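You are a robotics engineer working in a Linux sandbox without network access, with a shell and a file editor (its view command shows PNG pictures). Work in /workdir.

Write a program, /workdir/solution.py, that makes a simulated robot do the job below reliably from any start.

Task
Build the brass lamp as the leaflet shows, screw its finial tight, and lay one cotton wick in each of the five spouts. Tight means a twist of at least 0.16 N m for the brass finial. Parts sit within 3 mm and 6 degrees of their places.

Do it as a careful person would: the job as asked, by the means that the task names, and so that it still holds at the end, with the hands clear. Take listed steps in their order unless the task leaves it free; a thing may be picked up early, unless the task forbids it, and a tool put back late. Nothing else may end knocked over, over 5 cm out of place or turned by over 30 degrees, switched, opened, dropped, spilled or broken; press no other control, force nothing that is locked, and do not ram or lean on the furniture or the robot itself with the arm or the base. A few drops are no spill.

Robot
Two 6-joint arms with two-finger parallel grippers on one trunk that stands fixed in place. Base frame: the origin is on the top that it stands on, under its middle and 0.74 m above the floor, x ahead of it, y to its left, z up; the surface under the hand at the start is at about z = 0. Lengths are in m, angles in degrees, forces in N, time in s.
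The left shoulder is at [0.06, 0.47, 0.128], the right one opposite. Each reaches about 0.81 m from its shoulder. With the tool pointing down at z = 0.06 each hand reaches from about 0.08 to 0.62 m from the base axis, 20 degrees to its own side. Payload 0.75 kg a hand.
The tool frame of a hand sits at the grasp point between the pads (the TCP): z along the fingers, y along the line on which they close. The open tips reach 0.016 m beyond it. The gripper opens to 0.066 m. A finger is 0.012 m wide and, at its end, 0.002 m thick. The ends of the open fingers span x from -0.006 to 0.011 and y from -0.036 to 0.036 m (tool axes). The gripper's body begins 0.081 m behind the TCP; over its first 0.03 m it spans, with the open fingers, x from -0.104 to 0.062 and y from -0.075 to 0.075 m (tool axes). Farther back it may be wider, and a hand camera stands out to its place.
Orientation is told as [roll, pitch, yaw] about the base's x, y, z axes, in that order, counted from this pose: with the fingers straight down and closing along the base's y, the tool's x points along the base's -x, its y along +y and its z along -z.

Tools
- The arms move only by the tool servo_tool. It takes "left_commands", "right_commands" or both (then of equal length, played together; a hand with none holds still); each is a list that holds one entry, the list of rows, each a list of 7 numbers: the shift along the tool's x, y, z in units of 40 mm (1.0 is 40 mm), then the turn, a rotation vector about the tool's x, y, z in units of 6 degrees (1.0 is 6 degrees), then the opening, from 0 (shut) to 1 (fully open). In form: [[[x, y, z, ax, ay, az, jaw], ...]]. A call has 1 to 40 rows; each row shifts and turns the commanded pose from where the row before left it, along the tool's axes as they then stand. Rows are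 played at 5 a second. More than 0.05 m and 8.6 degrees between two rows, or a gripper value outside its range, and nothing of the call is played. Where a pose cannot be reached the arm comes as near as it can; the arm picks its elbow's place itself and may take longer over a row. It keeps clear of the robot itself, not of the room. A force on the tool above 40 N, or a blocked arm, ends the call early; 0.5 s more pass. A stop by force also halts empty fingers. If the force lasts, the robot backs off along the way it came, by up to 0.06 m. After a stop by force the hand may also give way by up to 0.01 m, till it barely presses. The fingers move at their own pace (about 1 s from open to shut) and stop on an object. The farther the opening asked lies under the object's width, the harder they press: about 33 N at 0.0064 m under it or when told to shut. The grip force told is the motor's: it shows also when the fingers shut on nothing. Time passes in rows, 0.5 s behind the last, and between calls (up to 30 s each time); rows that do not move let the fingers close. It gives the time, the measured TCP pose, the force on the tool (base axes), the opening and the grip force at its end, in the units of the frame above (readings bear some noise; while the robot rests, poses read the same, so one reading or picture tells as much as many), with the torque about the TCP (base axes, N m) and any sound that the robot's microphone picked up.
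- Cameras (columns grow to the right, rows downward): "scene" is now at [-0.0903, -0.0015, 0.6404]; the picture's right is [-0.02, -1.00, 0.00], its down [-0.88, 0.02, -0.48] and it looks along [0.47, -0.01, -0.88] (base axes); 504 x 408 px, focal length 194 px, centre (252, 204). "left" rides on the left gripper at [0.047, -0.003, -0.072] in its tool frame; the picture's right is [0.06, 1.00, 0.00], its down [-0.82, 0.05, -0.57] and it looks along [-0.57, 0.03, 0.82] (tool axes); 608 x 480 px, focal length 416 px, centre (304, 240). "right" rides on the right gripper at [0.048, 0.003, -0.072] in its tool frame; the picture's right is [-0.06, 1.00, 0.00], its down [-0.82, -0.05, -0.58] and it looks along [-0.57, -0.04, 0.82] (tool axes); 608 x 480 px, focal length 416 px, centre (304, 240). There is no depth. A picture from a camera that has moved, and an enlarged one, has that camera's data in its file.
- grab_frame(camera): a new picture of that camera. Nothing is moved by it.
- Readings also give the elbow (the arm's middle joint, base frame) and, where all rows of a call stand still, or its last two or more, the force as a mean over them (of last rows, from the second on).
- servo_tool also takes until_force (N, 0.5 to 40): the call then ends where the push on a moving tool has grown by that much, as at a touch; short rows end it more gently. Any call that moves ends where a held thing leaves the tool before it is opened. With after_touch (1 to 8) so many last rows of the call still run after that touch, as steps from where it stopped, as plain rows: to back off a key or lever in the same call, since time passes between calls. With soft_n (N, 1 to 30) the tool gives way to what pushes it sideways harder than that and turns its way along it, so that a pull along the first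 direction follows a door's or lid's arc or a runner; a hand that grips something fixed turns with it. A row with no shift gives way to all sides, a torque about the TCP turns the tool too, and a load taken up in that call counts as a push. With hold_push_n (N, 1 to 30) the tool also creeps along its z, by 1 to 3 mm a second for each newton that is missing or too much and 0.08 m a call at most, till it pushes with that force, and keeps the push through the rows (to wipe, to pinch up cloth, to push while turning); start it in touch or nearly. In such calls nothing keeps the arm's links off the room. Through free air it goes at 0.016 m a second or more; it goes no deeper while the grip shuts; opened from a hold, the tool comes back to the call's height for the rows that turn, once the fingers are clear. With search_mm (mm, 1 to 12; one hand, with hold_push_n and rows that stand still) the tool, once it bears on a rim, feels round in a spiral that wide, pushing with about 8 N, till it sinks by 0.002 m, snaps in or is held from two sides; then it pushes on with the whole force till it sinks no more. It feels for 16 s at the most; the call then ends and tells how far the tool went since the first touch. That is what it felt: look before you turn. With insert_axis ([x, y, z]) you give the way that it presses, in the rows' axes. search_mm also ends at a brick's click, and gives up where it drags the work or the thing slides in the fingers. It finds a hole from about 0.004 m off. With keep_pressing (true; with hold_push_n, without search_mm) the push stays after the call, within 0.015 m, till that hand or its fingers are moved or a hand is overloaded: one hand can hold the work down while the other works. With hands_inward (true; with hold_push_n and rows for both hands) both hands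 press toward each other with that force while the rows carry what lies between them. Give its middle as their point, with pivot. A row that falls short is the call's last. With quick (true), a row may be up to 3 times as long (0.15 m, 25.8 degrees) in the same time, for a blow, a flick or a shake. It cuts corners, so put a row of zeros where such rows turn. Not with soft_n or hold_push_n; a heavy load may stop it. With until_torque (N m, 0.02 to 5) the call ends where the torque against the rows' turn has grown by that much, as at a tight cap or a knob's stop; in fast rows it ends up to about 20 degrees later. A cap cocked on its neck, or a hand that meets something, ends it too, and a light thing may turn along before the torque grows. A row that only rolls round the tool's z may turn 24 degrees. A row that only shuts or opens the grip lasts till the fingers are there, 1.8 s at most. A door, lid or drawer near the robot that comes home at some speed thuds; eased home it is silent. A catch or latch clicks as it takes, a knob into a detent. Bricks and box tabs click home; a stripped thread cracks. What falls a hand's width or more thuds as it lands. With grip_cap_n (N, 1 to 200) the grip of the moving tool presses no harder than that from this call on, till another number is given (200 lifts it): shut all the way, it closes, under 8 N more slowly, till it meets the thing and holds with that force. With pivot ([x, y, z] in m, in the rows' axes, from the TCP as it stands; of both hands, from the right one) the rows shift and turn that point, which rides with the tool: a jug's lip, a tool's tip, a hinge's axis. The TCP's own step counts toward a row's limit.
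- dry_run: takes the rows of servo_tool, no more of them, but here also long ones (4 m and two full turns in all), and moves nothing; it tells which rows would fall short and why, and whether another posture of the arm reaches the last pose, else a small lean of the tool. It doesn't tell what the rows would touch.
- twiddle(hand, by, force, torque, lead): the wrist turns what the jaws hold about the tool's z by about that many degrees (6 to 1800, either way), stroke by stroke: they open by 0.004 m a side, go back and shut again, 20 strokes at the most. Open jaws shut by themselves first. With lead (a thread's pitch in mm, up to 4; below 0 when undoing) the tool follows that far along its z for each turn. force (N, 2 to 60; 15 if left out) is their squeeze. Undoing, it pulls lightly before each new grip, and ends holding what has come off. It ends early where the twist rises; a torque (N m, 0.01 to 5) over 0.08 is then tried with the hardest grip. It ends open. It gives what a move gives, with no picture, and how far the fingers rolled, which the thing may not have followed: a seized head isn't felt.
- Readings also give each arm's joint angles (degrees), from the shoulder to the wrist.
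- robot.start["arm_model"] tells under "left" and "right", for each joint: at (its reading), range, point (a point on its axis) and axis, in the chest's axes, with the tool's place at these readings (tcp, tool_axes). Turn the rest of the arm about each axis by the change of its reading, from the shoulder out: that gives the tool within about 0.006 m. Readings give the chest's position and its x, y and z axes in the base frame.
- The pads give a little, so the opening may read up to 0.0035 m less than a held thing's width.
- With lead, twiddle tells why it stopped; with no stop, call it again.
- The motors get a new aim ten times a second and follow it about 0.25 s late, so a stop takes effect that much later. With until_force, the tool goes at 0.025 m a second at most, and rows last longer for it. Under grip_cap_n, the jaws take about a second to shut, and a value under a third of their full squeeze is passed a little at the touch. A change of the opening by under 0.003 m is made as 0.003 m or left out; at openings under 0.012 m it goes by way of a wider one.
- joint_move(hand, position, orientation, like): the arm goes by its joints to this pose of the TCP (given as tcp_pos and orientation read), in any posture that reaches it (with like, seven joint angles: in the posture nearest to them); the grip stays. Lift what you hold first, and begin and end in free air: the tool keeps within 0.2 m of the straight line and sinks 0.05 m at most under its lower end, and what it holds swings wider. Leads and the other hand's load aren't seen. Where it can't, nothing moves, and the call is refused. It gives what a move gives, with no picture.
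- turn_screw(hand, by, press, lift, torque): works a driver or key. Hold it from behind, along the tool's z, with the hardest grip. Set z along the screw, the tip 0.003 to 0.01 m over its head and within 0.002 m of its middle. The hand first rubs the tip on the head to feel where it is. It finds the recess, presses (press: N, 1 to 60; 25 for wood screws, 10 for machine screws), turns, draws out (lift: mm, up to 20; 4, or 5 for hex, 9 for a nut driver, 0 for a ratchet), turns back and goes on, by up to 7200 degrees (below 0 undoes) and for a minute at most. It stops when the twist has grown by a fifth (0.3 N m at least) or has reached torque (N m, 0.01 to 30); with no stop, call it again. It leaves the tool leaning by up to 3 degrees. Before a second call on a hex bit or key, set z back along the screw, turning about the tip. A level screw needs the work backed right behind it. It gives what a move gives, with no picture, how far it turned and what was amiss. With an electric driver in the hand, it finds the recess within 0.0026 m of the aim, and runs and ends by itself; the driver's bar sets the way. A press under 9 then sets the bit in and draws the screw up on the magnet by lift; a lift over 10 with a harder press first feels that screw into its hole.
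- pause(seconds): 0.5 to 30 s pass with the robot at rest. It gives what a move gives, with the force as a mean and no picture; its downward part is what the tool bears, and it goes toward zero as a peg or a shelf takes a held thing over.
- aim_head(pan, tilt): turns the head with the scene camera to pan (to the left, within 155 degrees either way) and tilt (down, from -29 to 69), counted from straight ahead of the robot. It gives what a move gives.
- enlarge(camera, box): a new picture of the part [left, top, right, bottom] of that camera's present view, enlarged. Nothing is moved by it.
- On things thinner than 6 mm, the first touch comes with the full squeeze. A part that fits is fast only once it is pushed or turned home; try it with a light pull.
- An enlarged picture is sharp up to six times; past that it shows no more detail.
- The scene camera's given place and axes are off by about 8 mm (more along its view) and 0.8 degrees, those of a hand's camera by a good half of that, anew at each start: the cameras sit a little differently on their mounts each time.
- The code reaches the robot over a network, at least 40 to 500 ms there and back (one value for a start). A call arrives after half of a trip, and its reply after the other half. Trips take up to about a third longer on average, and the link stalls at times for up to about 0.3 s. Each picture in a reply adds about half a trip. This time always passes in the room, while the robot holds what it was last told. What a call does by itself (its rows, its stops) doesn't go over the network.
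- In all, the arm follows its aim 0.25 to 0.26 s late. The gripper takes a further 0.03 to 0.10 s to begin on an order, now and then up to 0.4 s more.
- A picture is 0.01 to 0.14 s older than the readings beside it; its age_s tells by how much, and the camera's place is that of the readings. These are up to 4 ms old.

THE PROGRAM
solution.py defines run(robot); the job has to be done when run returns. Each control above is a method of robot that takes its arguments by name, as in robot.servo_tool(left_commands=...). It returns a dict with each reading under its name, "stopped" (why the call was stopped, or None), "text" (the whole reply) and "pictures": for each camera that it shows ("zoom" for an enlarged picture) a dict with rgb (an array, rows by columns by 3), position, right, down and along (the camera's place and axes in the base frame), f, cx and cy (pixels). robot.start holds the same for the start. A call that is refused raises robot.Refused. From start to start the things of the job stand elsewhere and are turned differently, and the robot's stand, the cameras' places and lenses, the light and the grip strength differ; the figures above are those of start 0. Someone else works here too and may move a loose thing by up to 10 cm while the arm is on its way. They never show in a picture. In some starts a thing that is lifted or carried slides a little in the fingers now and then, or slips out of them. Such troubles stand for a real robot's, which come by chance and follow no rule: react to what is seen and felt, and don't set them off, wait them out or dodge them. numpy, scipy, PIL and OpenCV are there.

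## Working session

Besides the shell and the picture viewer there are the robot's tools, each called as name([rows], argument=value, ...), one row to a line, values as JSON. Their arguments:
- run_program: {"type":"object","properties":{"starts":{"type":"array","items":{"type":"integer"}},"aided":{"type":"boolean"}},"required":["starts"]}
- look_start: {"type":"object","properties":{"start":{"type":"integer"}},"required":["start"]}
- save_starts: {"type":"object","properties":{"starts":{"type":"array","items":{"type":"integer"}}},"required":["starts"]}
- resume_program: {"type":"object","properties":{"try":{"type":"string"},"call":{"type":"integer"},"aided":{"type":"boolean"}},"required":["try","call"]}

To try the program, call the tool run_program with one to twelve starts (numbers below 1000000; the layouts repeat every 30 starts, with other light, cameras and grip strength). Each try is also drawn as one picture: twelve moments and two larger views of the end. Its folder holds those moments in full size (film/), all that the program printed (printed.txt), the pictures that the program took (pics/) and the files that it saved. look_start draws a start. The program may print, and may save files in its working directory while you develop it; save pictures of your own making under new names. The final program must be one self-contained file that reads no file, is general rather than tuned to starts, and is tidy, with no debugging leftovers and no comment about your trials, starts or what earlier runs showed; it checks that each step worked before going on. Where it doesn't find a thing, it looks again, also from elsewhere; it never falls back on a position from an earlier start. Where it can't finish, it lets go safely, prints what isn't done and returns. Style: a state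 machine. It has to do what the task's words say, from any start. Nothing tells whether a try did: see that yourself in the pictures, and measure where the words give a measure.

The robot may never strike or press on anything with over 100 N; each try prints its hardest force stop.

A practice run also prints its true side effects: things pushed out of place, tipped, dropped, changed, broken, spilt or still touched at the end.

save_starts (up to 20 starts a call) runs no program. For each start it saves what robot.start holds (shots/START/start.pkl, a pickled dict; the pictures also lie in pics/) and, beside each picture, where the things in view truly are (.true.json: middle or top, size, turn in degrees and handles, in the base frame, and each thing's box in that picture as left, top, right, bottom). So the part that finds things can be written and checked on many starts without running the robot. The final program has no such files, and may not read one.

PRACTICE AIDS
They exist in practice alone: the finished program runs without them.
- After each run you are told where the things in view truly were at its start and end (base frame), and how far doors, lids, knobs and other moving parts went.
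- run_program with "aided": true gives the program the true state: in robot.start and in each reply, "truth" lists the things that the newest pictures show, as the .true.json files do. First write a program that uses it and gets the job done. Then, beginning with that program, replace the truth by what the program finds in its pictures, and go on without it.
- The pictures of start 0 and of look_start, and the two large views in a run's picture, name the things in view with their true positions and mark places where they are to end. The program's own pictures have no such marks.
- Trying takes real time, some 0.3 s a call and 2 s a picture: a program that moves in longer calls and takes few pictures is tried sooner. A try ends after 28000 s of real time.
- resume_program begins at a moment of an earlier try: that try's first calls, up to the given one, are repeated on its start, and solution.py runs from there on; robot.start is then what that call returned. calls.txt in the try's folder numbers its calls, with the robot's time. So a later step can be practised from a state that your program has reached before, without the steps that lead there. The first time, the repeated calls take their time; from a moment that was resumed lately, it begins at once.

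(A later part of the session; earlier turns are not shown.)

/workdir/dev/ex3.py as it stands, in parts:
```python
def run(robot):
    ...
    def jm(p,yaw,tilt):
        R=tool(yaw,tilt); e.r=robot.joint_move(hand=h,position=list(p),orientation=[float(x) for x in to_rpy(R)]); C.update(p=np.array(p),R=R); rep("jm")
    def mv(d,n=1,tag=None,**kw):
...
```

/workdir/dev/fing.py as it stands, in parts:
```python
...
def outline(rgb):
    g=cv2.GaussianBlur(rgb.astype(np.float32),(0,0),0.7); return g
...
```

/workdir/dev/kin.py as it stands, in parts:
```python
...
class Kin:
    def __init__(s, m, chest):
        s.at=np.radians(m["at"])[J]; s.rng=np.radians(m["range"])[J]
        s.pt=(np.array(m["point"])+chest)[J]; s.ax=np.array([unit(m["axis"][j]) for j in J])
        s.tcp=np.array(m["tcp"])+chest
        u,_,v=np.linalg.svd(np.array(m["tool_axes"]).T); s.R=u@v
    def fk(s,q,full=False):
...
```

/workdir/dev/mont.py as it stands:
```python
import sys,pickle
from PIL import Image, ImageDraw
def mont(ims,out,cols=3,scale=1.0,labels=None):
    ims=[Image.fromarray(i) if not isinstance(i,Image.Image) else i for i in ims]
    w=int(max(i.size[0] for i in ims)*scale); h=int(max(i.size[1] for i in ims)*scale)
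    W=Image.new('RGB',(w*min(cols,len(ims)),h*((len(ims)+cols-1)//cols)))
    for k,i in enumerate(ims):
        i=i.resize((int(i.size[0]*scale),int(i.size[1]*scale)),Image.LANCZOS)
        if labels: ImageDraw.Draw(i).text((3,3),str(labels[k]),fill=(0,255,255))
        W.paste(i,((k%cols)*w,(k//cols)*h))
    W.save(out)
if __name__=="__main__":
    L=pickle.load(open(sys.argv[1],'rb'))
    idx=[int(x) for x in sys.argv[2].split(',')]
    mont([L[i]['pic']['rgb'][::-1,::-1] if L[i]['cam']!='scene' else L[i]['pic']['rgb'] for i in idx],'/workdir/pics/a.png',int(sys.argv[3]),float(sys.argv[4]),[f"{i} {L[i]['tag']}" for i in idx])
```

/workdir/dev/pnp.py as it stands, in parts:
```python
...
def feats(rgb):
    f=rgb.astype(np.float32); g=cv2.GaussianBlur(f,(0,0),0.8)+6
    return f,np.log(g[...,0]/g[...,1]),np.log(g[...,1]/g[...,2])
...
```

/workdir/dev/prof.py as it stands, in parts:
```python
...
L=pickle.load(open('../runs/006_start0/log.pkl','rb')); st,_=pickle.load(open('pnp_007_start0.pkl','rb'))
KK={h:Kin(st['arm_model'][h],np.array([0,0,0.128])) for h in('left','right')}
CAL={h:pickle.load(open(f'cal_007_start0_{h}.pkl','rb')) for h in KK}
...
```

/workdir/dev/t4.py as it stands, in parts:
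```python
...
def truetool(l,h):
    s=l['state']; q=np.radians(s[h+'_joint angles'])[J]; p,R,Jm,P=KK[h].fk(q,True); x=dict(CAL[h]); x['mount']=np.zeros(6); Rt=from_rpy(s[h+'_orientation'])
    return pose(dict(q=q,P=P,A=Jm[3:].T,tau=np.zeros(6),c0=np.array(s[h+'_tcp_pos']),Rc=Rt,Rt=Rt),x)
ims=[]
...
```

View /workdir/pics/a.png

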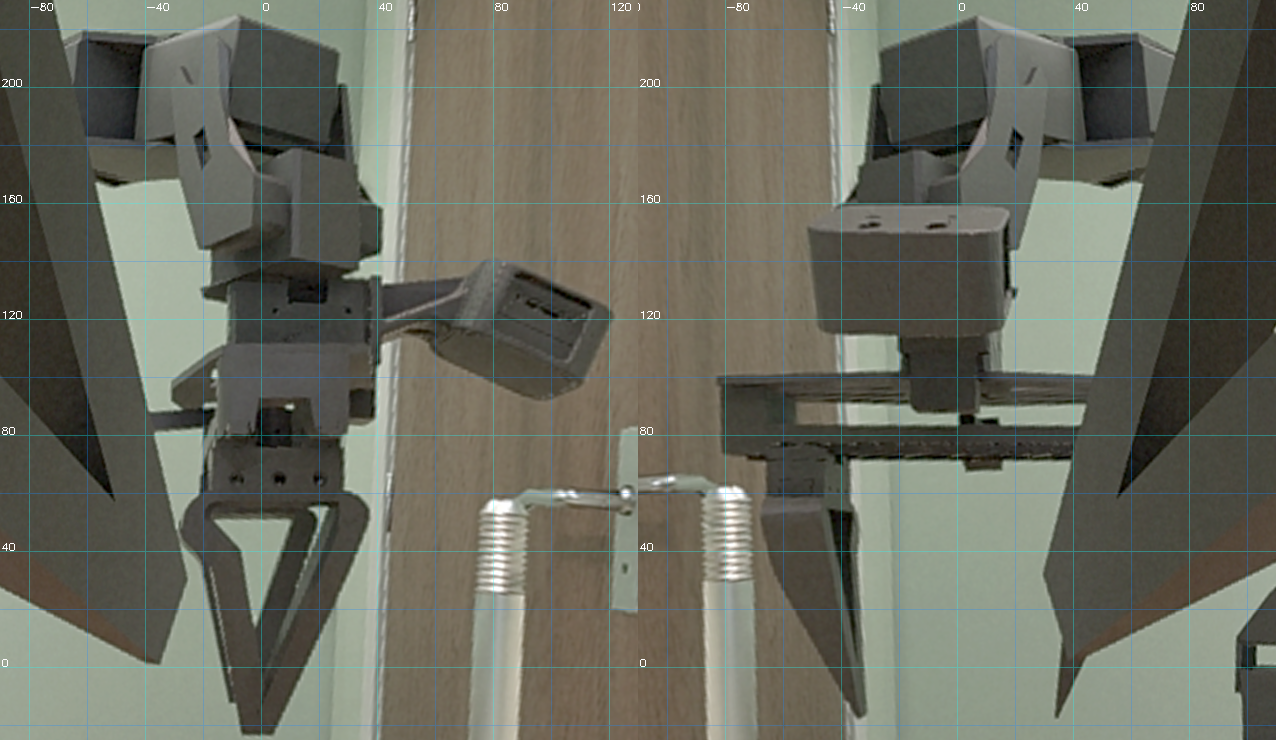

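```bash
cd /workdir/dev; cat > t5.py <<'EOF'
from pnp import *
import json,collections
np.set_printoptions(precision=2,suppress=True,linewidth=200)
sizes=collections.defaultdict(set); St=collections.defaultdict(list)
for s in range(30):
    d=pickle.load(open(f'../shots/{s}/start.pkl','rb')); T=json.load(open(f'../shots/{s}/pics/000_scene.true.json'))['things']
    for t in T:
        if 'size' in t: sizes[t['name']].add(tuple(t['size'])+((t['yaw'],) if 'board' in t['name'] or 'wick' in t['name'] else ()))
    foot=[t for t in T if 'foot' in t['name']][0]['centre']
    for c,pic in d['pictures'].items():
        f,a,b=feats(pic['rgb']); g=f[...,1]
        red=(a>0.4)&(b<0.35)&(g>15)&(g<110); br=(b>0.5)&(a<0.4)&(g>60)
        tb=(g>np.percentile(g,70))&(a>-0.02)&(a<0.3)&(b>0.05)&(b<0.45)
        dark=g[420:470,10:60] if c!='scene' else g[330:400,245:260]
        m=lambda k:[np.median(x[k]) if k.sum()>300 else np.nan for x in(a,b,g)]
        St[c!='scene'].append(m(red)+m(br)+m(tb)+[np.median(dark)])
for k,v in sizes.items(): print(k,v)
for k,v in St.items():
    print('hand' if k else 'scene','  board a b g | brass a b g | table a b g | dark'); print(np.nanpercentile(v,[0,10,50,90,100],axis=0))
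EOF
python3 t5.py
```

```text
brass lamp foot {(0.132, 0.132, 0.217)}
brass bell piece {(0.052, 0.049, 0.032)}
brass large collar {(0.054, 0.051, 0.011)}
brass vase piece {(0.038, 0.036, 0.045)}
brass small collar {(0.04, 0.038, 0.011)}
brass stem bead {(0.03, 0.029, 0.02)}
brass flared piece {(0.044, 0.042, 0.025)}
brass top sleeve {(0.023, 0.022, 0.018)}
brass oil dish {(0.129, 0.135, 0.025)}
cotton wick {(0.052, 0.007, 0.006, 0.0)}
brass finial {(0.024, 0.024, 0.062)}
brass lamp leaflet {(0.42, 0.193, 0.265)}
red work board {(0.58, 0.28, 0.02, -90.0)}
laundry tub {(0.29, 0.212, 0.07)}
scene   board a b g | brass a b g | table a b g | dark
[[  0.5    0.09  42.     0.13   0.67  91.     0.     0.16 156.    37.  ]
 [  0.51   0.12  45.     0.15   0.73 100.     0.03   0.18 165.    38.9 ]
 [  0.55   0.15  49.     0.19   0.77 106.     0.06   0.21 183.5   62.5 ]
 [  0.57   0.18  53.1    0.21   0.82 113.     0.08   0.24 191.   133.1 ]
 [  0.61   0.2   64.     0.22   0.84 126.     0.1    0.25 210.   181.  ]]
hand   board a b g | brass a b g | table a b g | dark
[[  0.45   0.08  34.     0.09   0.65  81.    -0.01   0.1  135.     8.  ]
 [  0.48   0.11  38.8    0.15   0.69  95.7    0.01   0.12 152.    13.9 ]
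 [  0.52   0.14  50.     0.2    0.78 114.5    0.05   0.16 178.5   21.5 ]
 [  0.58   0.18  61.2    0.23   0.87 142.4    0.08   0.2  208.4   28.  ]
 [  0.63   0.27  68.     0.27   0.96 184.     0.11   0.24 230.   168.  ]]
```

```bash
mkdir -p /workdir/src && cd /workdir/src && cat > a_base.py <<'EOF'
"""Builds the brass lamp: stem pieces, oil dish, sleeve, finial and five wicks.

The work board defines the frame in which everything is planned. Each arm calibrates
itself against the board's edges and its own fingers, parts are located by fitting their
outlines to pictures, and a state machine (class Job) runs and checks the leaflet's steps.
Lengths are in metres and angles in radians unless a name says otherwise.
"""
import math
from dataclasses import dataclass

import cv2
import numpy as np
from scipy import ndimage
from scipy.optimize import least_squares

MM = 0.001
DEG = math.pi / 180
X, Y, UP = np.eye(3)


class Setback(Exception):
    """A step did not work out; the state machine looks again and retries."""


# ---------------------------------------------------------------------------- geometry

def norm(v):
    return np.linalg.norm(v, axis=-1)


def unit(v):
    v = np.asarray(v, float)
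    return v / np.maximum(norm(v), 1e-12)[..., None]


def flat(v):
    return np.asarray(v, float) * [1, 1, 0]


def wrap(angle):
    return (angle + math.pi) % (2 * math.pi) - math.pi


def heading(angle):
    return np.stack([np.cos(angle), np.sin(angle), np.zeros_like(angle, float)], -1)


def angle_between(a, b):
    return np.arccos(np.clip(np.sum(unit(a) * unit(b), -1), -1, 1))


def rotation(vector):
    """Rotation matrices for rotation vectors."""
    vector = np.asarray(vector, float)
    angle = norm(vector)[..., None, None]
    k = np.cross(np.eye(3), unit(vector)[..., None, :])
    return np.eye(3) + np.sin(angle) * k + (1 - np.cos(angle)) * k @ k


def turn(axis, angle):
    return rotation(np.multiply.outer(angle, axis))


def rotation_vector(R):
    """Inverse of rotation(), for angles short of a half turn."""
    skew = np.stack([R[..., 2, 1] - R[..., 1, 2], R[..., 0, 2] - R[..., 2, 0],
                     R[..., 1, 0] - R[..., 0, 1]], -1) / 2
    cosine = (np.trace(R, axis1=-2, axis2=-1) - 1) / 2
    return unit(skew) * np.arctan2(norm(skew), cosine)[..., None]


def swing(a, b):
    """The shortest rotation that takes direction a to direction b."""
    axis = np.cross(a, b)
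    if norm(axis) < 1e-9:
        axis = np.cross(a, X if abs(a[0]) < 0.9 else Y)
    return rotation(unit(axis) * angle_between(a, b))


@dataclass
class Pose:
    """A position and an orientation, or stacks of them."""
    p: np.ndarray
    R: np.ndarray

    def __matmul__(self, other):
        return Pose(self.p + (self.R @ other.p[..., None])[..., 0], self.R @ other.R)

    def __getitem__(self, index):
        return Pose(self.p[index], self.R[index])

    @property
    def axis(self):
        return self.R[..., 2]

    def inverse(self):
        back = np.swapaxes(self.R, -1, -2)
        return Pose(-(back @ self.p[..., None])[..., 0], back)

    def apply(self, points):
        return points @ np.swapaxes(self.R, -1, -2) + self.p[..., None, :]

    def at(self, point):
        return self.p + self.R @ np.asarray(point, float)

    def shifted(self, shift):
        return Pose(self.p + shift, self.R)

    def nudged(self, twist):
        """Shifted by twist[:3] and turned about its own origin by twist[3:]."""
        return Pose(self.p + twist[:3], rotation(twist[3:]) @ self.R)

    def minus(self, other):
        """The twist that nudges other onto this pose."""
        spin = rotation_vector(self.R @ np.swapaxes(other.R, -1, -2))
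        return np.concatenate([self.p - other.p, spin], -1)

    @staticmethod
    def upright(point, yaw=0.0):
        return Pose(np.asarray(point, float), turn(UP, yaw))

    @staticmethod
    def along(point, axis):
        return Pose(np.asarray(point, float), swing(UP, unit(axis)))


ORIGIN = Pose(np.zeros(3), np.eye(3))
FINGERS_DOWN = np.diag([-1.0, 1.0, -1.0])


def tool_axes(yaw, tilt=0.0):
    """Fingers down, then swung by tilt to point toward the heading yaw."""
    return turn(UP, yaw) @ turn(Y, -np.asarray(tilt)) @ FINGERS_DOWN


EOF
cat > b_picture.py <<'EOF'
# ---------------------------------------------------------------------------- pictures

def ramp(value, low, high):
    return np.clip((value - low) / (high - low), 0, 1)


def redness(rgb):
    return np.log((rgb[..., 0] + 6) / (rgb[..., 1] + 6))


def yellowness(rgb):
    return np.log((rgb[..., 1] + 6) / (rgb[..., 2] + 6))


def is_brass(rgb):
    return ramp(yellowness(rgb), 0.3, 0.5)


def is_board(rgb):
    return ramp(redness(rgb), 0.26, 0.38) * ramp(yellowness(rgb), 0.45, 0.33)


def is_pale(rgb):
    return (ramp(rgb[..., 1], 45, 70) * ramp(redness(rgb), 0.3, 0.2)
            * ramp(yellowness(rgb), 0.5, 0.38))


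def board_edge(inner, outer):
    return is_board(inner) * is_pale(outer)


def finger_edge(inner, outer):
    inner, outer = inner.max(-1), outer.max(-1)
    return ramp(inner, 75, 55) * ramp(outer - inner, 15, 35)


def brass_edge(inner, outer):
    return (0.1 + 0.9 * is_brass(inner)) * (1 - 0.85 * is_brass(outer))


def hole_edge(inner, outer):
    return ramp(outer[..., 1] / (inner[..., 1] + 4), 1.2, 1.8) * ramp(yellowness(outer), 0.1, 0.3)


class Picture:
    """An image with its lens data and the camera's pose (axes: right, down, along)."""

    def __init__(self, data):
        self.rgb = cv2.GaussianBlur(np.asarray(data["rgb"], np.float32), (0, 0), 0.7)
        self.size = np.array(self.rgb.shape[1::-1])
        self.f = data["f"]
        self.centre = np.array([data["cx"], data["cy"]]) - 0.5
        u, _, v = np.linalg.svd(np.column_stack([data["right"], data["down"], data["along"]]))
        self.told = Pose(np.array(data["position"], float), u @ v)
        self.pose = self.told

    def local(self, points):
        return (points - self.pose.p) @ self.pose.R

    def project(self, points):
        c = self.local(points)
        return self.centre + self.f * c[..., :2] / np.maximum(c[..., 2:], 1e-3)

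    def ray(self, pixels):
        xy = (np.asarray(pixels, float) - self.centre) / self.f
        return unit(np.concatenate([xy, np.ones_like(xy[..., :1])], -1)) @ self.pose.R.T

    def on_level(self, pixels, z):
        """Where the rays through these pixels meet the height z."""
        ray = self.ray(pixels)
        return self.pose.p + ray * (z - self.pose.p[2]) / np.minimum(ray[..., 2:], -1e-3)

    def shows(self, points, margin=3):
        pixels = self.project(points)
        return np.all((pixels > margin) & (pixels < self.size - 1 - margin), -1)

    def scale(self, point):
        """Pixels per metre at that point."""
        return self.f / max(self.local(point)[2], 0.01)

    def sample(self, pixels):
        grid = np.asarray(pixels, np.float32)
        grid = grid.reshape(len(grid), -1, 2)
        colours = cv2.remap(self.rgb, grid[..., 0], grid[..., 1], cv2.INTER_LINEAR,
                            borderMode=cv2.BORDER_REPLICATE)
        return colours.reshape(np.shape(pixels)[:-1] + (3,))

    def across(self, points, normals):
        """Image directions across an outline, and pixels gained that way per metre moved."""
        c = self.local(points)
        direction = unit((normals @ self.pose.R)[:, :2])
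        lean = -np.sum(direction * c[:, :2], -1, keepdims=True) / c[:, 2:]
        return direction, self.f / c[:, 2:] * np.hstack([direction, lean]) @ self.pose.R.T

    def edges(self, points, normals, judge, reach):
        """Offsets (pixels, outward) of the best colour step near each outline point."""
        steps = np.arange(-math.ceil(reach) - 3, math.ceil(reach) + 3.1, 0.5)
        direction, _ = self.across(points, normals)
        pixels = self.project(points)[:, None] + direction[:, None] * steps[:, None]
        strip = self.sample(pixels)
        logs = np.log(strip + 12)
        score = (np.minimum(norm(logs[:, 8:-4] - logs[:, 4:-8]), 1.5)
                 * judge(strip[:, 1:-11], strip[:, 11:-1])
                 * np.all((pixels[:, 6:-6] > 3) & (pixels[:, 6:-6] < self.size - 4), -1))
        best = np.argmax(score * (1 - 0.4 * (steps[6:-6] / (reach + 1)) ** 2), 1)
        rows = np.arange(len(points))[:, None]
        window = best[:, None] + np.arange(1, 12)
        colours = strip[rows, window]
        slope = np.sum(np.diff(colours, axis=1) * unit(colours[:, 8] - colours[:, 2])[:, None], -1)
        slope = np.maximum(slope - 0.35 * slope.max(1, keepdims=True), 1e-6)
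        offset = np.sum(slope * (steps[window[:, :-1]] + 0.25), 1) / slope.sum(1)
        return offset, ramp(score[rows[:, 0], best], 0.06, 0.25)


def sight_normals(eye, points, tangents, outward):
    """Outward normals of the planes through the eye and each piece of an edge."""
    normals = unit(np.cross(points - eye, tangents))
    return normals * np.sign(np.sum(normals * outward, -1, keepdims=True) + 1e-12)


@dataclass
class Fit:
    """A fitted pose, with the information that the pictures gave and how well they agree."""
    pose: Pose
    information: np.ndarray
    pull: np.ndarray
    support: float
    count: int


def fit_outline(outline, pictures, pose, prior, reaches, anchor=None, trust=40):
    """Moves a model until its outline lies on the pictures' edges.

    outline(picture, pose) yields (points, normals, judge) groups. prior is a 6x6
    information matrix that ties the pose to anchor. reaches are the search widths, in
    pixels, of the successive rounds. A group counts as at most trust independent points.
    """
    anchor = anchor or pose
    for reach in reaches:
        slopes, offsets, weights, found = [np.zeros((0, 6))], [[]], [[]], [[]]
        for picture in pictures:
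            for points, normals, judge in outline(picture, pose):
                seen = picture.shows(points)
                if seen.any():
                    points, normals = points[seen], normals[seen]
                    offset, strength = picture.edges(points, normals, judge, reach)
                    gain = picture.across(points, normals)[1]
                    slopes.append(np.hstack([gain, np.cross(points - pose.p, gain)]))
                    offsets.append(offset)
                    weights.append(strength * min(1, trust / len(points)) / 0.7 ** 2)
                    found.append(strength)
        slopes, offsets, weights, found = map(np.concatenate, (slopes, offsets, weights, found))
        drift, step = anchor.minus(pose), np.zeros(6)
        for width in np.geomspace(reach, max(0.8, reach / 5), 5):
            agreed = weights / (1 + ((offsets - slopes @ step) / width) ** 2) ** 2
            information = slopes.T @ (agreed[:, None] * slopes)
            step = np.linalg.solve(information + prior,
                                   slopes.T @ (agreed * offsets) + prior @ drift)
        pose = pose.nudged(step)
    misses = offsets - slopes @ step
    close = found * ramp(np.abs(misses), 2.2, 1.0)
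    return Fit(pose, information, slopes.T @ (agreed * misses),
               float(close.sum() / max(len(close), 1)), len(close))


def spread(shift, tilt):
    """A prior with these standard deviations of position and orientation."""
    return np.diag(np.concatenate([np.ones(3) / shift, np.ones(3) / tilt]) ** 2)


# ---------------------------------------------------------------------------- the board

BOARD_HALF = np.array([0.14, 0.29])
BOARD_TOP = 0.012


def board_outline(picture, board):
    eye = board.inverse().at(picture.pose.p)
    for side in (X, -X, Y, -Y):
        along = np.cross(UP, side)
        depth, length = abs(side[:2] @ BOARD_HALF), abs(along[:2] @ BOARD_HALF)
        height = 0.5 * MM if eye @ side > depth else BOARD_TOP - 0.5 * MM
        points = (side * depth + UP * height
                  + np.outer(np.arange(-length + 0.01, length - 0.005, 0.006), along))
        normals = sight_normals(eye, points, along, side)
        yield board.apply(points), normals @ board.R.T, board_edge


def find_board(picture):
    """The board's pose from the largest red area, or None."""
    red = ndimage.binary_opening(is_board(picture.rgb) > 0.5)
    rows, columns = np.nonzero(red)
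    points = picture.on_level(np.column_stack([columns, rows]), BOARD_TOP)
    red[rows, columns] = norm(points - [0.3, 0, 0]) < 0.55
    labels, count = ndimage.label(red)
    if count == 0:
        return None
    rows, columns = np.nonzero(labels == np.argmax(np.bincount(labels.ravel())[1:]) + 1)
    points = picture.on_level(np.column_stack([columns, rows]), BOARD_TOP)[:, :2]
    middle, sides, angle = cv2.minAreaRect(points.astype(np.float32))
    if np.abs(np.sort(sides) - 2 * BOARD_HALF).max() > 0.06:
        return None
    angle = angle * DEG + (math.pi / 2 if sides[0] > sides[1] else 0)
    return Pose.upright([*middle, 0], wrap(2 * angle) / 2)


def sight_board(picture, board, doubt, reaches):
    """Fits the board in a picture; doubt is that of the camera's place and direction."""
    about_camera = Pose(picture.pose.p, np.eye(3))
    offset = about_camera.inverse() @ board
    return fit_outline(lambda picture, pose: board_outline(picture, pose @ offset), [picture],
                       about_camera, spread(*doubt), reaches, trust=12)


def corrected_camera(picture, fit):
    """The camera pose at which the fitted model would be where it truly is."""
    return Pose(picture.pose.p, np.eye(3)) @ fit.pose.inverse() @ picture.pose


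EOF
cat > c_arm.py <<'EOF'
# ---------------------------------------------------------------------------- the arms

FULL_OPENING = 0.066
# Corners of a finger as the hand camera sees it, in tool axes with y from the pad outward.
FINGER = np.array([[15.9, 17.6, -20], [8.4, 0.9, 17.3], [7.5, 0.1, 15.9], [-1.3, 0.1, 16],
                   [-13.7, 3.5, -20]]) * MM


class Linkage:
    """An arm's nominal kinematics. Joints: waist, shoulder, elbow, forearm, wrist, hand."""

    def __init__(self, model, chest):
        joints = [0, 1, 3, 4, 5, 6]
        at = np.radians(model["at"])[joints]
        points = np.array(model["point"])[joints] + chest
        axes = np.array(model["axis"])[joints]
        self.shoulder, elbow, wrist = points[1], points[2], points[4]
        self.lengths = norm(np.diff([self.shoulder, elbow, wrist, model["tcp"] + chest], axis=0))
        self.signs = np.sign([axes[0] @ UP, 1, 1, axes[3] @ (wrist - elbow), 1,
                              axes[5] @ model["tool_axes"][2]])
        upper = elbow - self.shoulder
        self.crank = math.atan2(upper @ heading(at[0] * self.signs[0]), upper[2]) - at[1]
        self.limits = np.sort(np.radians(model["range"])[joints] * self.signs[:, None], 1)

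    def chain(self, q):
        """The elbow, the wrist, the tool's pose and the forearm's and wrist's axes."""
        waist = turn(UP, q[..., 0])
        elbow = self.shoulder + self.lengths[0] * (waist @ turn(Y, q[..., 1] + self.crank))[..., 2]
        forearm = waist @ turn(Y, q[..., 1] + q[..., 2]) @ turn(UP, q[..., 3])
        wrist = elbow + self.lengths[1] * forearm[..., 2]
        R = forearm @ turn(Y, q[..., 4]) @ turn(UP, q[..., 5])
        return elbow, wrist, Pose(wrist + self.lengths[2] * R[..., 2], R), forearm

    def forward(self, q):
        return self.chain(q)[2]

    def inverse(self, pose):
        """Joint angles with the elbow up; not a number where the pose is out of reach."""
        a, b, c = self.lengths
        reach = pose.p - c * pose.axis - self.shoulder
        waist = np.arctan2(reach[..., 1], reach[..., 0])
        span = norm(reach)
        lean = np.arctan2(norm(reach[..., :2]), reach[..., 2])
        with np.errstate(invalid="ignore"):
            upper = lean - np.arccos((a * a + span * span - b * b) / (2 * a * span))
            fore = lean + np.arccos((b * b + span * span - a * a) / (2 * b * span))
        R = turn(Y, -fore) @ turn(UP, -waist) @ pose.R
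        shoulder = upper - self.crank
        return np.stack([waist, shoulder, fore - shoulder, np.arctan2(R[..., 1, 2], R[..., 0, 2]),
                         np.arccos(np.clip(R[..., 2, 2], -1, 1)),
                         np.arctan2(R[..., 2, 1], -R[..., 2, 0])], -1)

    def weight_torques(self, q, load):
        """The torque of the links' weight and a load (kg) about each joint."""
        elbow, wrist, tool, forearm = self.chain(q)
        lumps = ((elbow, 0.8), (wrist, 0.95), (tool.p, 0.33 + load))
        side = heading(q[..., 0] + math.pi / 2)
        joints = ((self.shoulder, side), (elbow, side), (wrist, forearm[..., 2]),
                  (wrist, forearm[..., 1]))
        torques = np.zeros(np.shape(q))
        for joint, (point, axis) in enumerate(joints, 1):
            for place, mass in lumps:
                if joint == 1 or place is not elbow:
                    torques[..., joint] += np.sum(np.cross(place - point, -9.8 * mass * UP) * axis, -1)
        return torques


class Calibration:
    """Joint offsets and the true places of an arm's base and camera, from sightings."""
    DOUBT = np.concatenate([np.array([1.0, 0.5, 0.5, 2.5, 2.0, 1.2]) * DEG,
                            [0.012, 0.012, 0.0015], np.array([0.35, 0.35, 1.0]) * DEG,
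                            [0.005, 0.004, 0.005], np.array([0.5, 0.5, 0.7]) * DEG])

    def __init__(self, linkage, mount):
        self.linkage, self.told_mount = linkage, mount
        self.sightings, self.finger_sightings = [], []
        self.set(np.zeros(18))

    def set(self, values):
        self.values, self.offsets = values, values[:6]
        pivot = Pose(self.linkage.shoulder, np.eye(3))
        self.base = pivot.nudged(values[6:12]) @ pivot.inverse()
        self.mount = self.told_mount.nudged(values[12:])

    def tool(self, q):
        return self.base @ self.linkage.forward(q + self.offsets)

    def joints(self, pose):
        return self.linkage.inverse(self.base.inverse() @ pose) - self.offsets

    def camera(self, q):
        return self.tool(q) @ self.mount

    @staticmethod
    def sighting(picture, fit):
        """The camera pose that a fit found, and weights for departures from it."""
        values, vectors = np.linalg.eigh(fit.information + np.eye(6))
        root = np.sqrt(np.maximum(values, 1))
        pose = corrected_camera(picture, fit)
        return pose.p, pose.R, root[:, None] * vectors.T, vectors.T @ fit.pull / root

    def add_board(self, q, picture, fit):
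        self.sightings.append((q, *self.sighting(picture, fit)))

    def add_fingers(self, picture, fit):
        self.finger_sightings.append(self.sighting(picture, fit))

    def solve(self):
        """Refits the values; returns each board sighting's misfit in standard deviations."""
        boards = [np.array(column) for column in zip(*self.sightings)]
        fingers = [np.array(column) for column in zip(*self.finger_sightings)]

        def misfit(camera, p, R, weights, pull):
            return (weights @ camera.minus(Pose(p, R))[..., None])[..., 0] + pull

        def residuals(scaled):
            self.set(scaled * self.DOUBT)
            parts = [scaled]
            if fingers:
                parts.append(misfit(self.mount, *fingers).ravel() / math.sqrt(len(fingers[0])))
            if boards:
                parts.append(misfit(self.camera(boards[0]), *boards[1:]).ravel())
            return np.concatenate(parts)

        result = least_squares(residuals, self.values / self.DOUBT, loss="soft_l1", f_scale=2,
                               max_nfev=25, ftol=1e-4)
        self.set(result.x * self.DOUBT)
        return norm(misfit(self.camera(boards[0]), *boards[1:])) if boards else np.zeros(0)


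def finger_outline(picture, tool, width):
    eye = tool.inverse().at(picture.pose.p)
    for side in (-1, 1):
        corners = (FINGER + [0, width / 2, 0]) * [1, side, 1]
        for a, b, outward in ((0, 1, X + side * Y), (2, 3, UP - side * Y), (3, 4, -X - side * Y)):
            along = corners[b] - corners[a]
            points = corners[a] + np.outer(np.linspace(0.12, 0.88, 6 if a == 2 else 14), along)
            yield tool.apply(points), sight_normals(eye, points, along, outward) @ tool.R.T, finger_edge


class Arm:
    """One arm, driven joint by joint so that sag and friction can be allowed for.

    A joint rests anywhere in a band about its command. The band's two ends are predicted
    from the weight on the joint and corrected by where the joint is found to stop.
    """
    SAG = np.array([0, 0.24, 0.2, 0, 0, 0]) * DEG
    DRAG = np.array([0, 0.22, 0.2, 0, 0, 0]) * DEG
    STICK = np.array([0.15, 0.2, 0.15, 0.05, 0.3, 0.1]) * DEG

    def __init__(self, robot, name):
        self.robot, self.name = robot, name
        start = robot.start
        self.linkage = Linkage(start["arm_model"][name], np.array(start["chest position"]))
        self.side = np.sign(self.linkage.shoulder[1])
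        self.load, self.learnt = 0.0, np.zeros((2, 6))
        self.read(start)
        self.jaw = self.width
        self.resync()
        self.calibration = Calibration(
            self.linkage, self.told.inverse() @ Picture(start["pictures"][name]).told)

    def read(self, reply):
        roll, pitch, yaw = np.radians(reply[self.name + "_orientation"])
        self.told = Pose(np.array(reply[self.name + "_tcp_pos"], float),
                         turn(UP, yaw) @ turn(Y, pitch) @ turn(X, roll) @ FINGERS_DOWN)
        self.q = self.linkage.inverse(self.told)
        self.width = reply[self.name + "_width"]
        self.reply = reply

    @property
    def pose(self):
        return self.calibration.tool(self.q)

    def joints(self, pose):
        return self.calibration.joints(pose)

    def band(self, q):
        """Joint angle minus command for a joint that last moved up, and down."""
        torque = self.linkage.weight_torques(q, self.load)
        friction = self.STICK + self.DRAG * np.abs(torque)
        return (self.SAG * torque - friction + self.learnt[0],
                self.SAG * torque + friction + self.learnt[1])

    def resync(self):
        """Guesses the command after a call that has changed it in its own way."""
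        self.command = self.q - np.mean(self.band(self.q), 0)

    def commands_for(self, path, take_up=1.0):
        """Joint commands that lead the joints from where they are along this path."""
        low, high = self.band(path)
        lag, before, commands = self.q - self.command, self.q, []
        for q, up, down in zip(path, low, high):
            moving = ramp(np.abs(q - before), 0.01 * DEG, 0.04 * DEG)
            lag = lag + take_up * moving * (np.where(q > before, up, down) - lag)
            commands.append(q - lag)
            before = q
        return np.array(commands)

    def rows_for(self, commands):
        """servo_tool rows for these commands, and the command after each row."""
        commands = np.vstack([self.command, commands])
        while True:
            poses = self.linkage.forward(commands)
            steps = poses[:-1].inverse() @ poses[1:]
            spins = rotation_vector(steps.R)
            long = np.nonzero((norm(steps.p) > 0.049) | (norm(spins) > 8.5 * DEG))[0]
            if len(long) == 0:
                break
            commands = np.insert(commands, long + 1, (commands[long] + commands[long + 1]) / 2, 0)
        jaw = np.full((len(spins), 1), np.clip(self.jaw / FULL_OPENING, 0, 1))
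        return np.hstack([steps.p / 0.04, spins / (6 * DEG), jaw]), commands[1:]

    def learn(self, before, path):
        """Notes where in the band the joints that just moved have come to rest."""
        recent = path[-1] - np.vstack([before, path])[max(0, len(path) - 3)]
        moved = ((np.abs(self.q - before) > 0.15 * DEG) & (np.abs(recent) > 0.1 * DEG)
                 & (np.sign(recent) == np.sign(self.q - before)))
        for end, edge in enumerate(self.band(self.q)):
            miss = np.clip(self.q - self.command - edge, -1.5 * DEG, 1.5 * DEG)
            self.learnt[end] += 0.7 * miss * (moved & ((recent < 0) == end))

    def timed(self, waypoints, speed=0.04):
        """One set of joint angles per row along the waypoints, easing in and out."""
        corners = np.vstack([self.q, waypoints])
        shares = np.linspace(0, 1, 9)[1:, None, None]
        dense = corners[:-1] + shares * np.diff(corners, axis=0)
        dense = np.vstack([self.q, dense.swapaxes(0, 1).reshape(-1, 6)])
        poses = self.linkage.forward(dense)
        steps = poses[1:].minus(poses[:-1])
        rows = np.maximum(norm(steps[:, :3]) / speed, norm(steps[:, 3:]) / (7 * DEG))
        rows = np.maximum(rows, np.abs(np.diff(dense, axis=0)).max(1) / (10 * DEG))
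        done = np.concatenate([[0], np.cumsum(rows + 1e-9)])
        count = math.ceil(done[-1] + (1.2 if speed * done[-1] > 0.012 else 0))
        pace = np.minimum(np.minimum(np.arange(count) + 0.7, count - np.arange(count) - 0.55), 1.4)
        marks = np.cumsum(pace) / pace.sum() * done[-1]
        return np.column_stack([np.interp(marks, done, column) for column in dense.T])


EOF
cat > /workdir/dev/t6.py <<'EOF'
import pickle,sys
exec(''.join(open(f'/workdir/src/{n}.py').read() for n in('a_base','b_picture','c_arm')))
np.set_printoptions(precision=2,suppress=True,linewidth=200)
class Rb: pass
rng=np.random.default_rng(0)
import time
for run in ['007_start0','007_start11','007_start13']:
    L=pickle.load(open(f'../runs/{run}/log.pkl','rb')); rb=Rb(); rb.start=pickle.load(open(f'../shots/{run[9:]}/start.pkl','rb'))
    foot=[t for t in L[-1]['start']['truth'] if 'foot' in t['name']][0]['centre']; board=Pose.upright([foot[0]-0.025,foot[1],0])
    pic=Picture(L[0]['pic']); b=find_board(pic); print('board',(b.p-board.p)*1000,np.degrees(rotation_vector(b.R)))
    for h in('left','right'):
        arm=Arm(rb,h); C=arm.calibration
        print(h,np.degrees(arm.q)*arm.linkage.signs,arm.linkage.lengths*1000,np.degrees(arm.linkage.crank))
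        t0=time.time()
        for l in [l for l in L[:-1] if l['cam']==h and l['tag']=='cal']:
            pic=Picture(l['pic']); q=arm.linkage.inverse(pic.told@C.told_mount.inverse()); n=len(C.sightings)
            if len(C.finger_sightings)<4:
                pic.pose=C.mount; ab=Pose(pic.pose.p,np.eye(3))
                f=fit_outline(lambda p,pose:finger_outline(p,pose@ab.inverse(),l['state'][h+'_width']),[pic],ab,spread(0.006,0.8*DEG),(40,20,8,4,3) if n==0 else (8,4,3),trust=4)
                C.add_fingers(pic,f); C.solve()
            pic.pose=C.camera(q)
            f=sight_board(pic,board,(0.012,3*DEG) if n<3 else (0.004,1*DEG),(60,25,8,4,3) if n<3 else (15,6,3))
            C.add_board(q,pic,f); m=C.solve()
            if n in(0,2,4,25): print('  ',n,'sup %.2f'%f.support,f.count,np.degrees(C.values[:6]),C.values[6:9]*1000,C.values[12:15]*1000,np.degrees(C.values[15:]))
        print('  misfit',np.round(m,1),time.time()-t0)
        pickle.dump(C.values,open(f'cal2_{run[9:]}_{h}.pkl','wb'))
EOF
cd /workdir/dev; python3 t6.py
```

```text
board [ 8.79 -9.43  0.  ] [ 0.    0.   -0.36]
left [ 51.94  18.99  56.84   0.07 104.73  51.76] [305.91 299.98 199.81] 11.21515355485838
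   0 sup 0.53 123 [-0.83 -0.01  0.01  1.51 -0.42  1.39] [3.94 0.88 0.13] [ 7.66 -2.21 -7.77] [ 0.28 -0.07 -0.94]
   2 sup 0.70 105 [-0.39 -0.05 -0.04  1.36 -0.54  2.42] [ 2.3  -1.67  0.01] [ 7.37 -2.26 -7.89] [ 0.26  0.13 -0.96]
   4 sup 0.62 99 [-0.23 -0.19  0.56  1.73 -1.06  2.56] [-1.66 -3.62  0.93] [ 7.41 -2.19 -7.88] [ 0.3   0.1  -0.94]
   25 sup 0.95 103 [-0.25 -0.21  0.23  1.76 -1.19  2.51] [-2.67 -1.64  1.85] [ 7.35 -2.14 -7.86] [ 0.3   0.16 -0.92]
  misfit [2.4 1.2 1.7 4.1 3.2 8.3 2.4 0.5 1.6 4.9 1.6 1.3 1.3 5.4 1.7 1.8 1.4 1.4 0.6 1.6 2.3 0.7 1.5 2.5 3.  1.3] 2.250159740447998
right [ 50.24   8.81  70.05  -0.01 101.78  50.14] [305.87 300.   199.71] 11.227460005979438
   0 sup 0.61 146 [-0.41 -0.06 -0.04  3.49 -0.73  0.59] [-0.31 -3.55  0.04] [ 1.64 -1.41  0.25] [0.24 0.15 0.3 ]
   2 sup 0.89 187 [-0.59 -0.23  0.04  3.48 -0.82  0.48] [-2.99 -2.32  1.09] [ 1.43 -1.74  0.08] [0.1  0.34 0.2 ]
   4 sup 0.81 102 [-0.64  0.13 -0.09  3.52 -0.88  0.29] [-3.47 -2.47  1.23] [ 1.23 -1.34 -0.14] [0.28 0.55 0.32]
   25 sup 0.60 135 [-0.55  0.04 -0.18  3.47 -0.84  0.53] [-3.8  -3.05  0.33] [ 1.29 -1.72 -0.15] [0.13 0.56 0.2 ]
  misfit [3.1 2.7 3.8 4.  0.3 2.1 2.7 2.4 2.9 1.7 2.7 2.6 3.1 0.9 4.7 3.9 7.5 3.1 2.8 1.4 3.9 1.3 4.2 4.8 2.7 2.2] 2.0551912784576416
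board [-7.82 13.08  0.  ] [ 0.    0.   -0.46]
left [ 51.26  15.55  61.21  -0.   103.88  51.16] [305.89 300.   199.71] 11.220757809757565
   0 sup 0.27 112 [0.15 0.01 0.05 1.03 0.76 0.12] [0.06 5.82 0.01] [-1.21 -3.98 -3.47] [-0.02 -0.19 -0.45]
   2 sup 0.66 147 [-0.27  0.13 -0.1   3.12  1.45 -0.3 ] [ 2.99 -2.28  0.05] [-1.4  -4.1  -3.61] [-0.09 -0.04 -0.47]
   4 sup 0.72 88 [-0.64  0.19  0.17  3.    1.66 -1.03] [8.17 0.07 1.05] [-1.13 -3.83 -3.44] [ 0.05 -0.27 -0.41]
   25 sup 0.63 158 [-0.57 -0.35  0.37  3.36  1.5  -0.98] [ 6.27 -2.52  1.1 ] [-1.34 -4.14 -3.46] [-0.13 -0.09 -0.47]
  misfit [5.1 2.2 2.4 0.8 4.8 2.2 1.5 1.3 1.8 1.8 3.1 1.5 1.1 1.3 1.1 2.7 4.1 0.9 4.  2.7 3.1 1.8 3.8 0.5 1.1 2.2] 2.49662446975708
right [51.38 14.54 70.06  0.06 95.96 51.28] [305.89 299.95 199.71] 11.225764884715899
   0 sup 0.99 104 [ 0.54  0.11  0.13 -1.41  0.6  -1.15] [ 1.77 -3.02 -0.02] [-0.09  0.55  0.71] [ 0.18 -0.28  0.18]
   2 sup 0.64 83 [ 0.16 -0.17  0.01 -1.03  1.23 -2.34] [ 4.13  2.03 -0.01] [-0.1   0.7   0.71] [ 0.25 -0.27  0.22]
   4 sup 0.77 159 [ 0.12 -0.44  0.23 -1.09  1.02 -2.4 ] [3.31 2.7  0.41] [-0.11  0.81  0.71] [ 0.29 -0.27  0.26]
   25 sup 0.64 180 [ 0.2  -0.49 -0.05 -1.18  1.2  -2.27] [ 3.55  1.34 -0.94] [-0.    0.77  0.85] [ 0.28 -0.32  0.25]
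  misfit [1.6 2.8 3.9 2.7 4.4 1.5 5.7 1.6 1.7 1.7 2.7 3.1 5.9 2.2 4.9 1.1 7.  2.  3.3 2.  2.5 3.  2.1 1.8 1.7 1.9] 2.3921923637390137
board [ 8.31 -0.99  0.  ] [ 0.    0.   -0.02]
left [50.08  6.68 80.91 -0.01 93.05 50.08] [305.89 300.05 199.72] 11.220497914576232
   0 sup 0.40 126 [-0.52 -0.08 -0.08  1.62 -1.26  0.51] [ 1.14 -1.    0.12] [ 4.52  0.74 -6.29] [ 0.02 -0.09 -0.85]
   2 sup 0.67 166 [-0.46  0.01  0.15  2.11 -2.08  0.21] [-6.3  -0.83  0.21] [ 4.19  0.99 -6.5 ] [ 0.12  0.19 -0.76]
   4 sup 0.49 91 [-0.47  0.03  0.22  2.09 -2.2   0.15] [-5.76 -0.53  0.99] [ 4.32  1.28 -6.51] [ 0.26  0.1  -0.69]
   25 sup 0.66 177 [-0.38 -0.23  0.28  2.15 -2.29  0.38] [-6.99 -1.4   1.25] [ 4.2   0.89 -6.26] [ 0.11  0.12 -0.8 ]
  misfit [1.2 2.9 3.1 1.4 2.3 2.4 9.  2.2 0.9 1.8 1.5 2.4 1.2 1.9 1.8 2.6 7.3 4.8 0.7 2.  3.  2.5 4.1 0.4 2.9 2.4] 2.1557860374450684
right [52.83 22.11 58.87  0.01 99.66 52.63] [305.87 300.06 199.71] 11.211692023127464
   0 sup 0.74 227 [ 0.34 -0.04 -0.04 -2.27 -0.96 -0.15] [-4.02  1.95 -0.05] [ 3.28 -0.03 -5.37] [-0.12 -0.23  0.41]
   2 sup 0.91 124 [ 0.38 -0.26 -0.19 -2.46 -1.12  0.  ] [-5.56  2.55 -0.44] [ 3.02 -0.38 -5.57] [-0.26 -0.01  0.31]
   4 sup 0.66 85 [ 0.34 -0.56 -0.24 -2.53 -0.9  -0.13] [-5.59  3.2  -0.4 ] [ 3.32 -0.29 -5.35] [-0.22 -0.28  0.34]
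   25 sup 0.64 179 [ 0.36 -0.59 -0.15 -2.52 -1.   -0.06] [-5.48  2.85 -0.36] [ 3.21 -0.33 -5.06] [-0.23 -0.28  0.33]
  misfit [2.  1.7 1.  1.3 2.5 3.7 4.5 0.8 2.3 1.7 1.5 1.7 2.7 2.7 3.1 2.  1.9 1.5 4.1 2.7 2.1 9.2 2.3 5.5 1.3 7. ] 1.600578784942627
```

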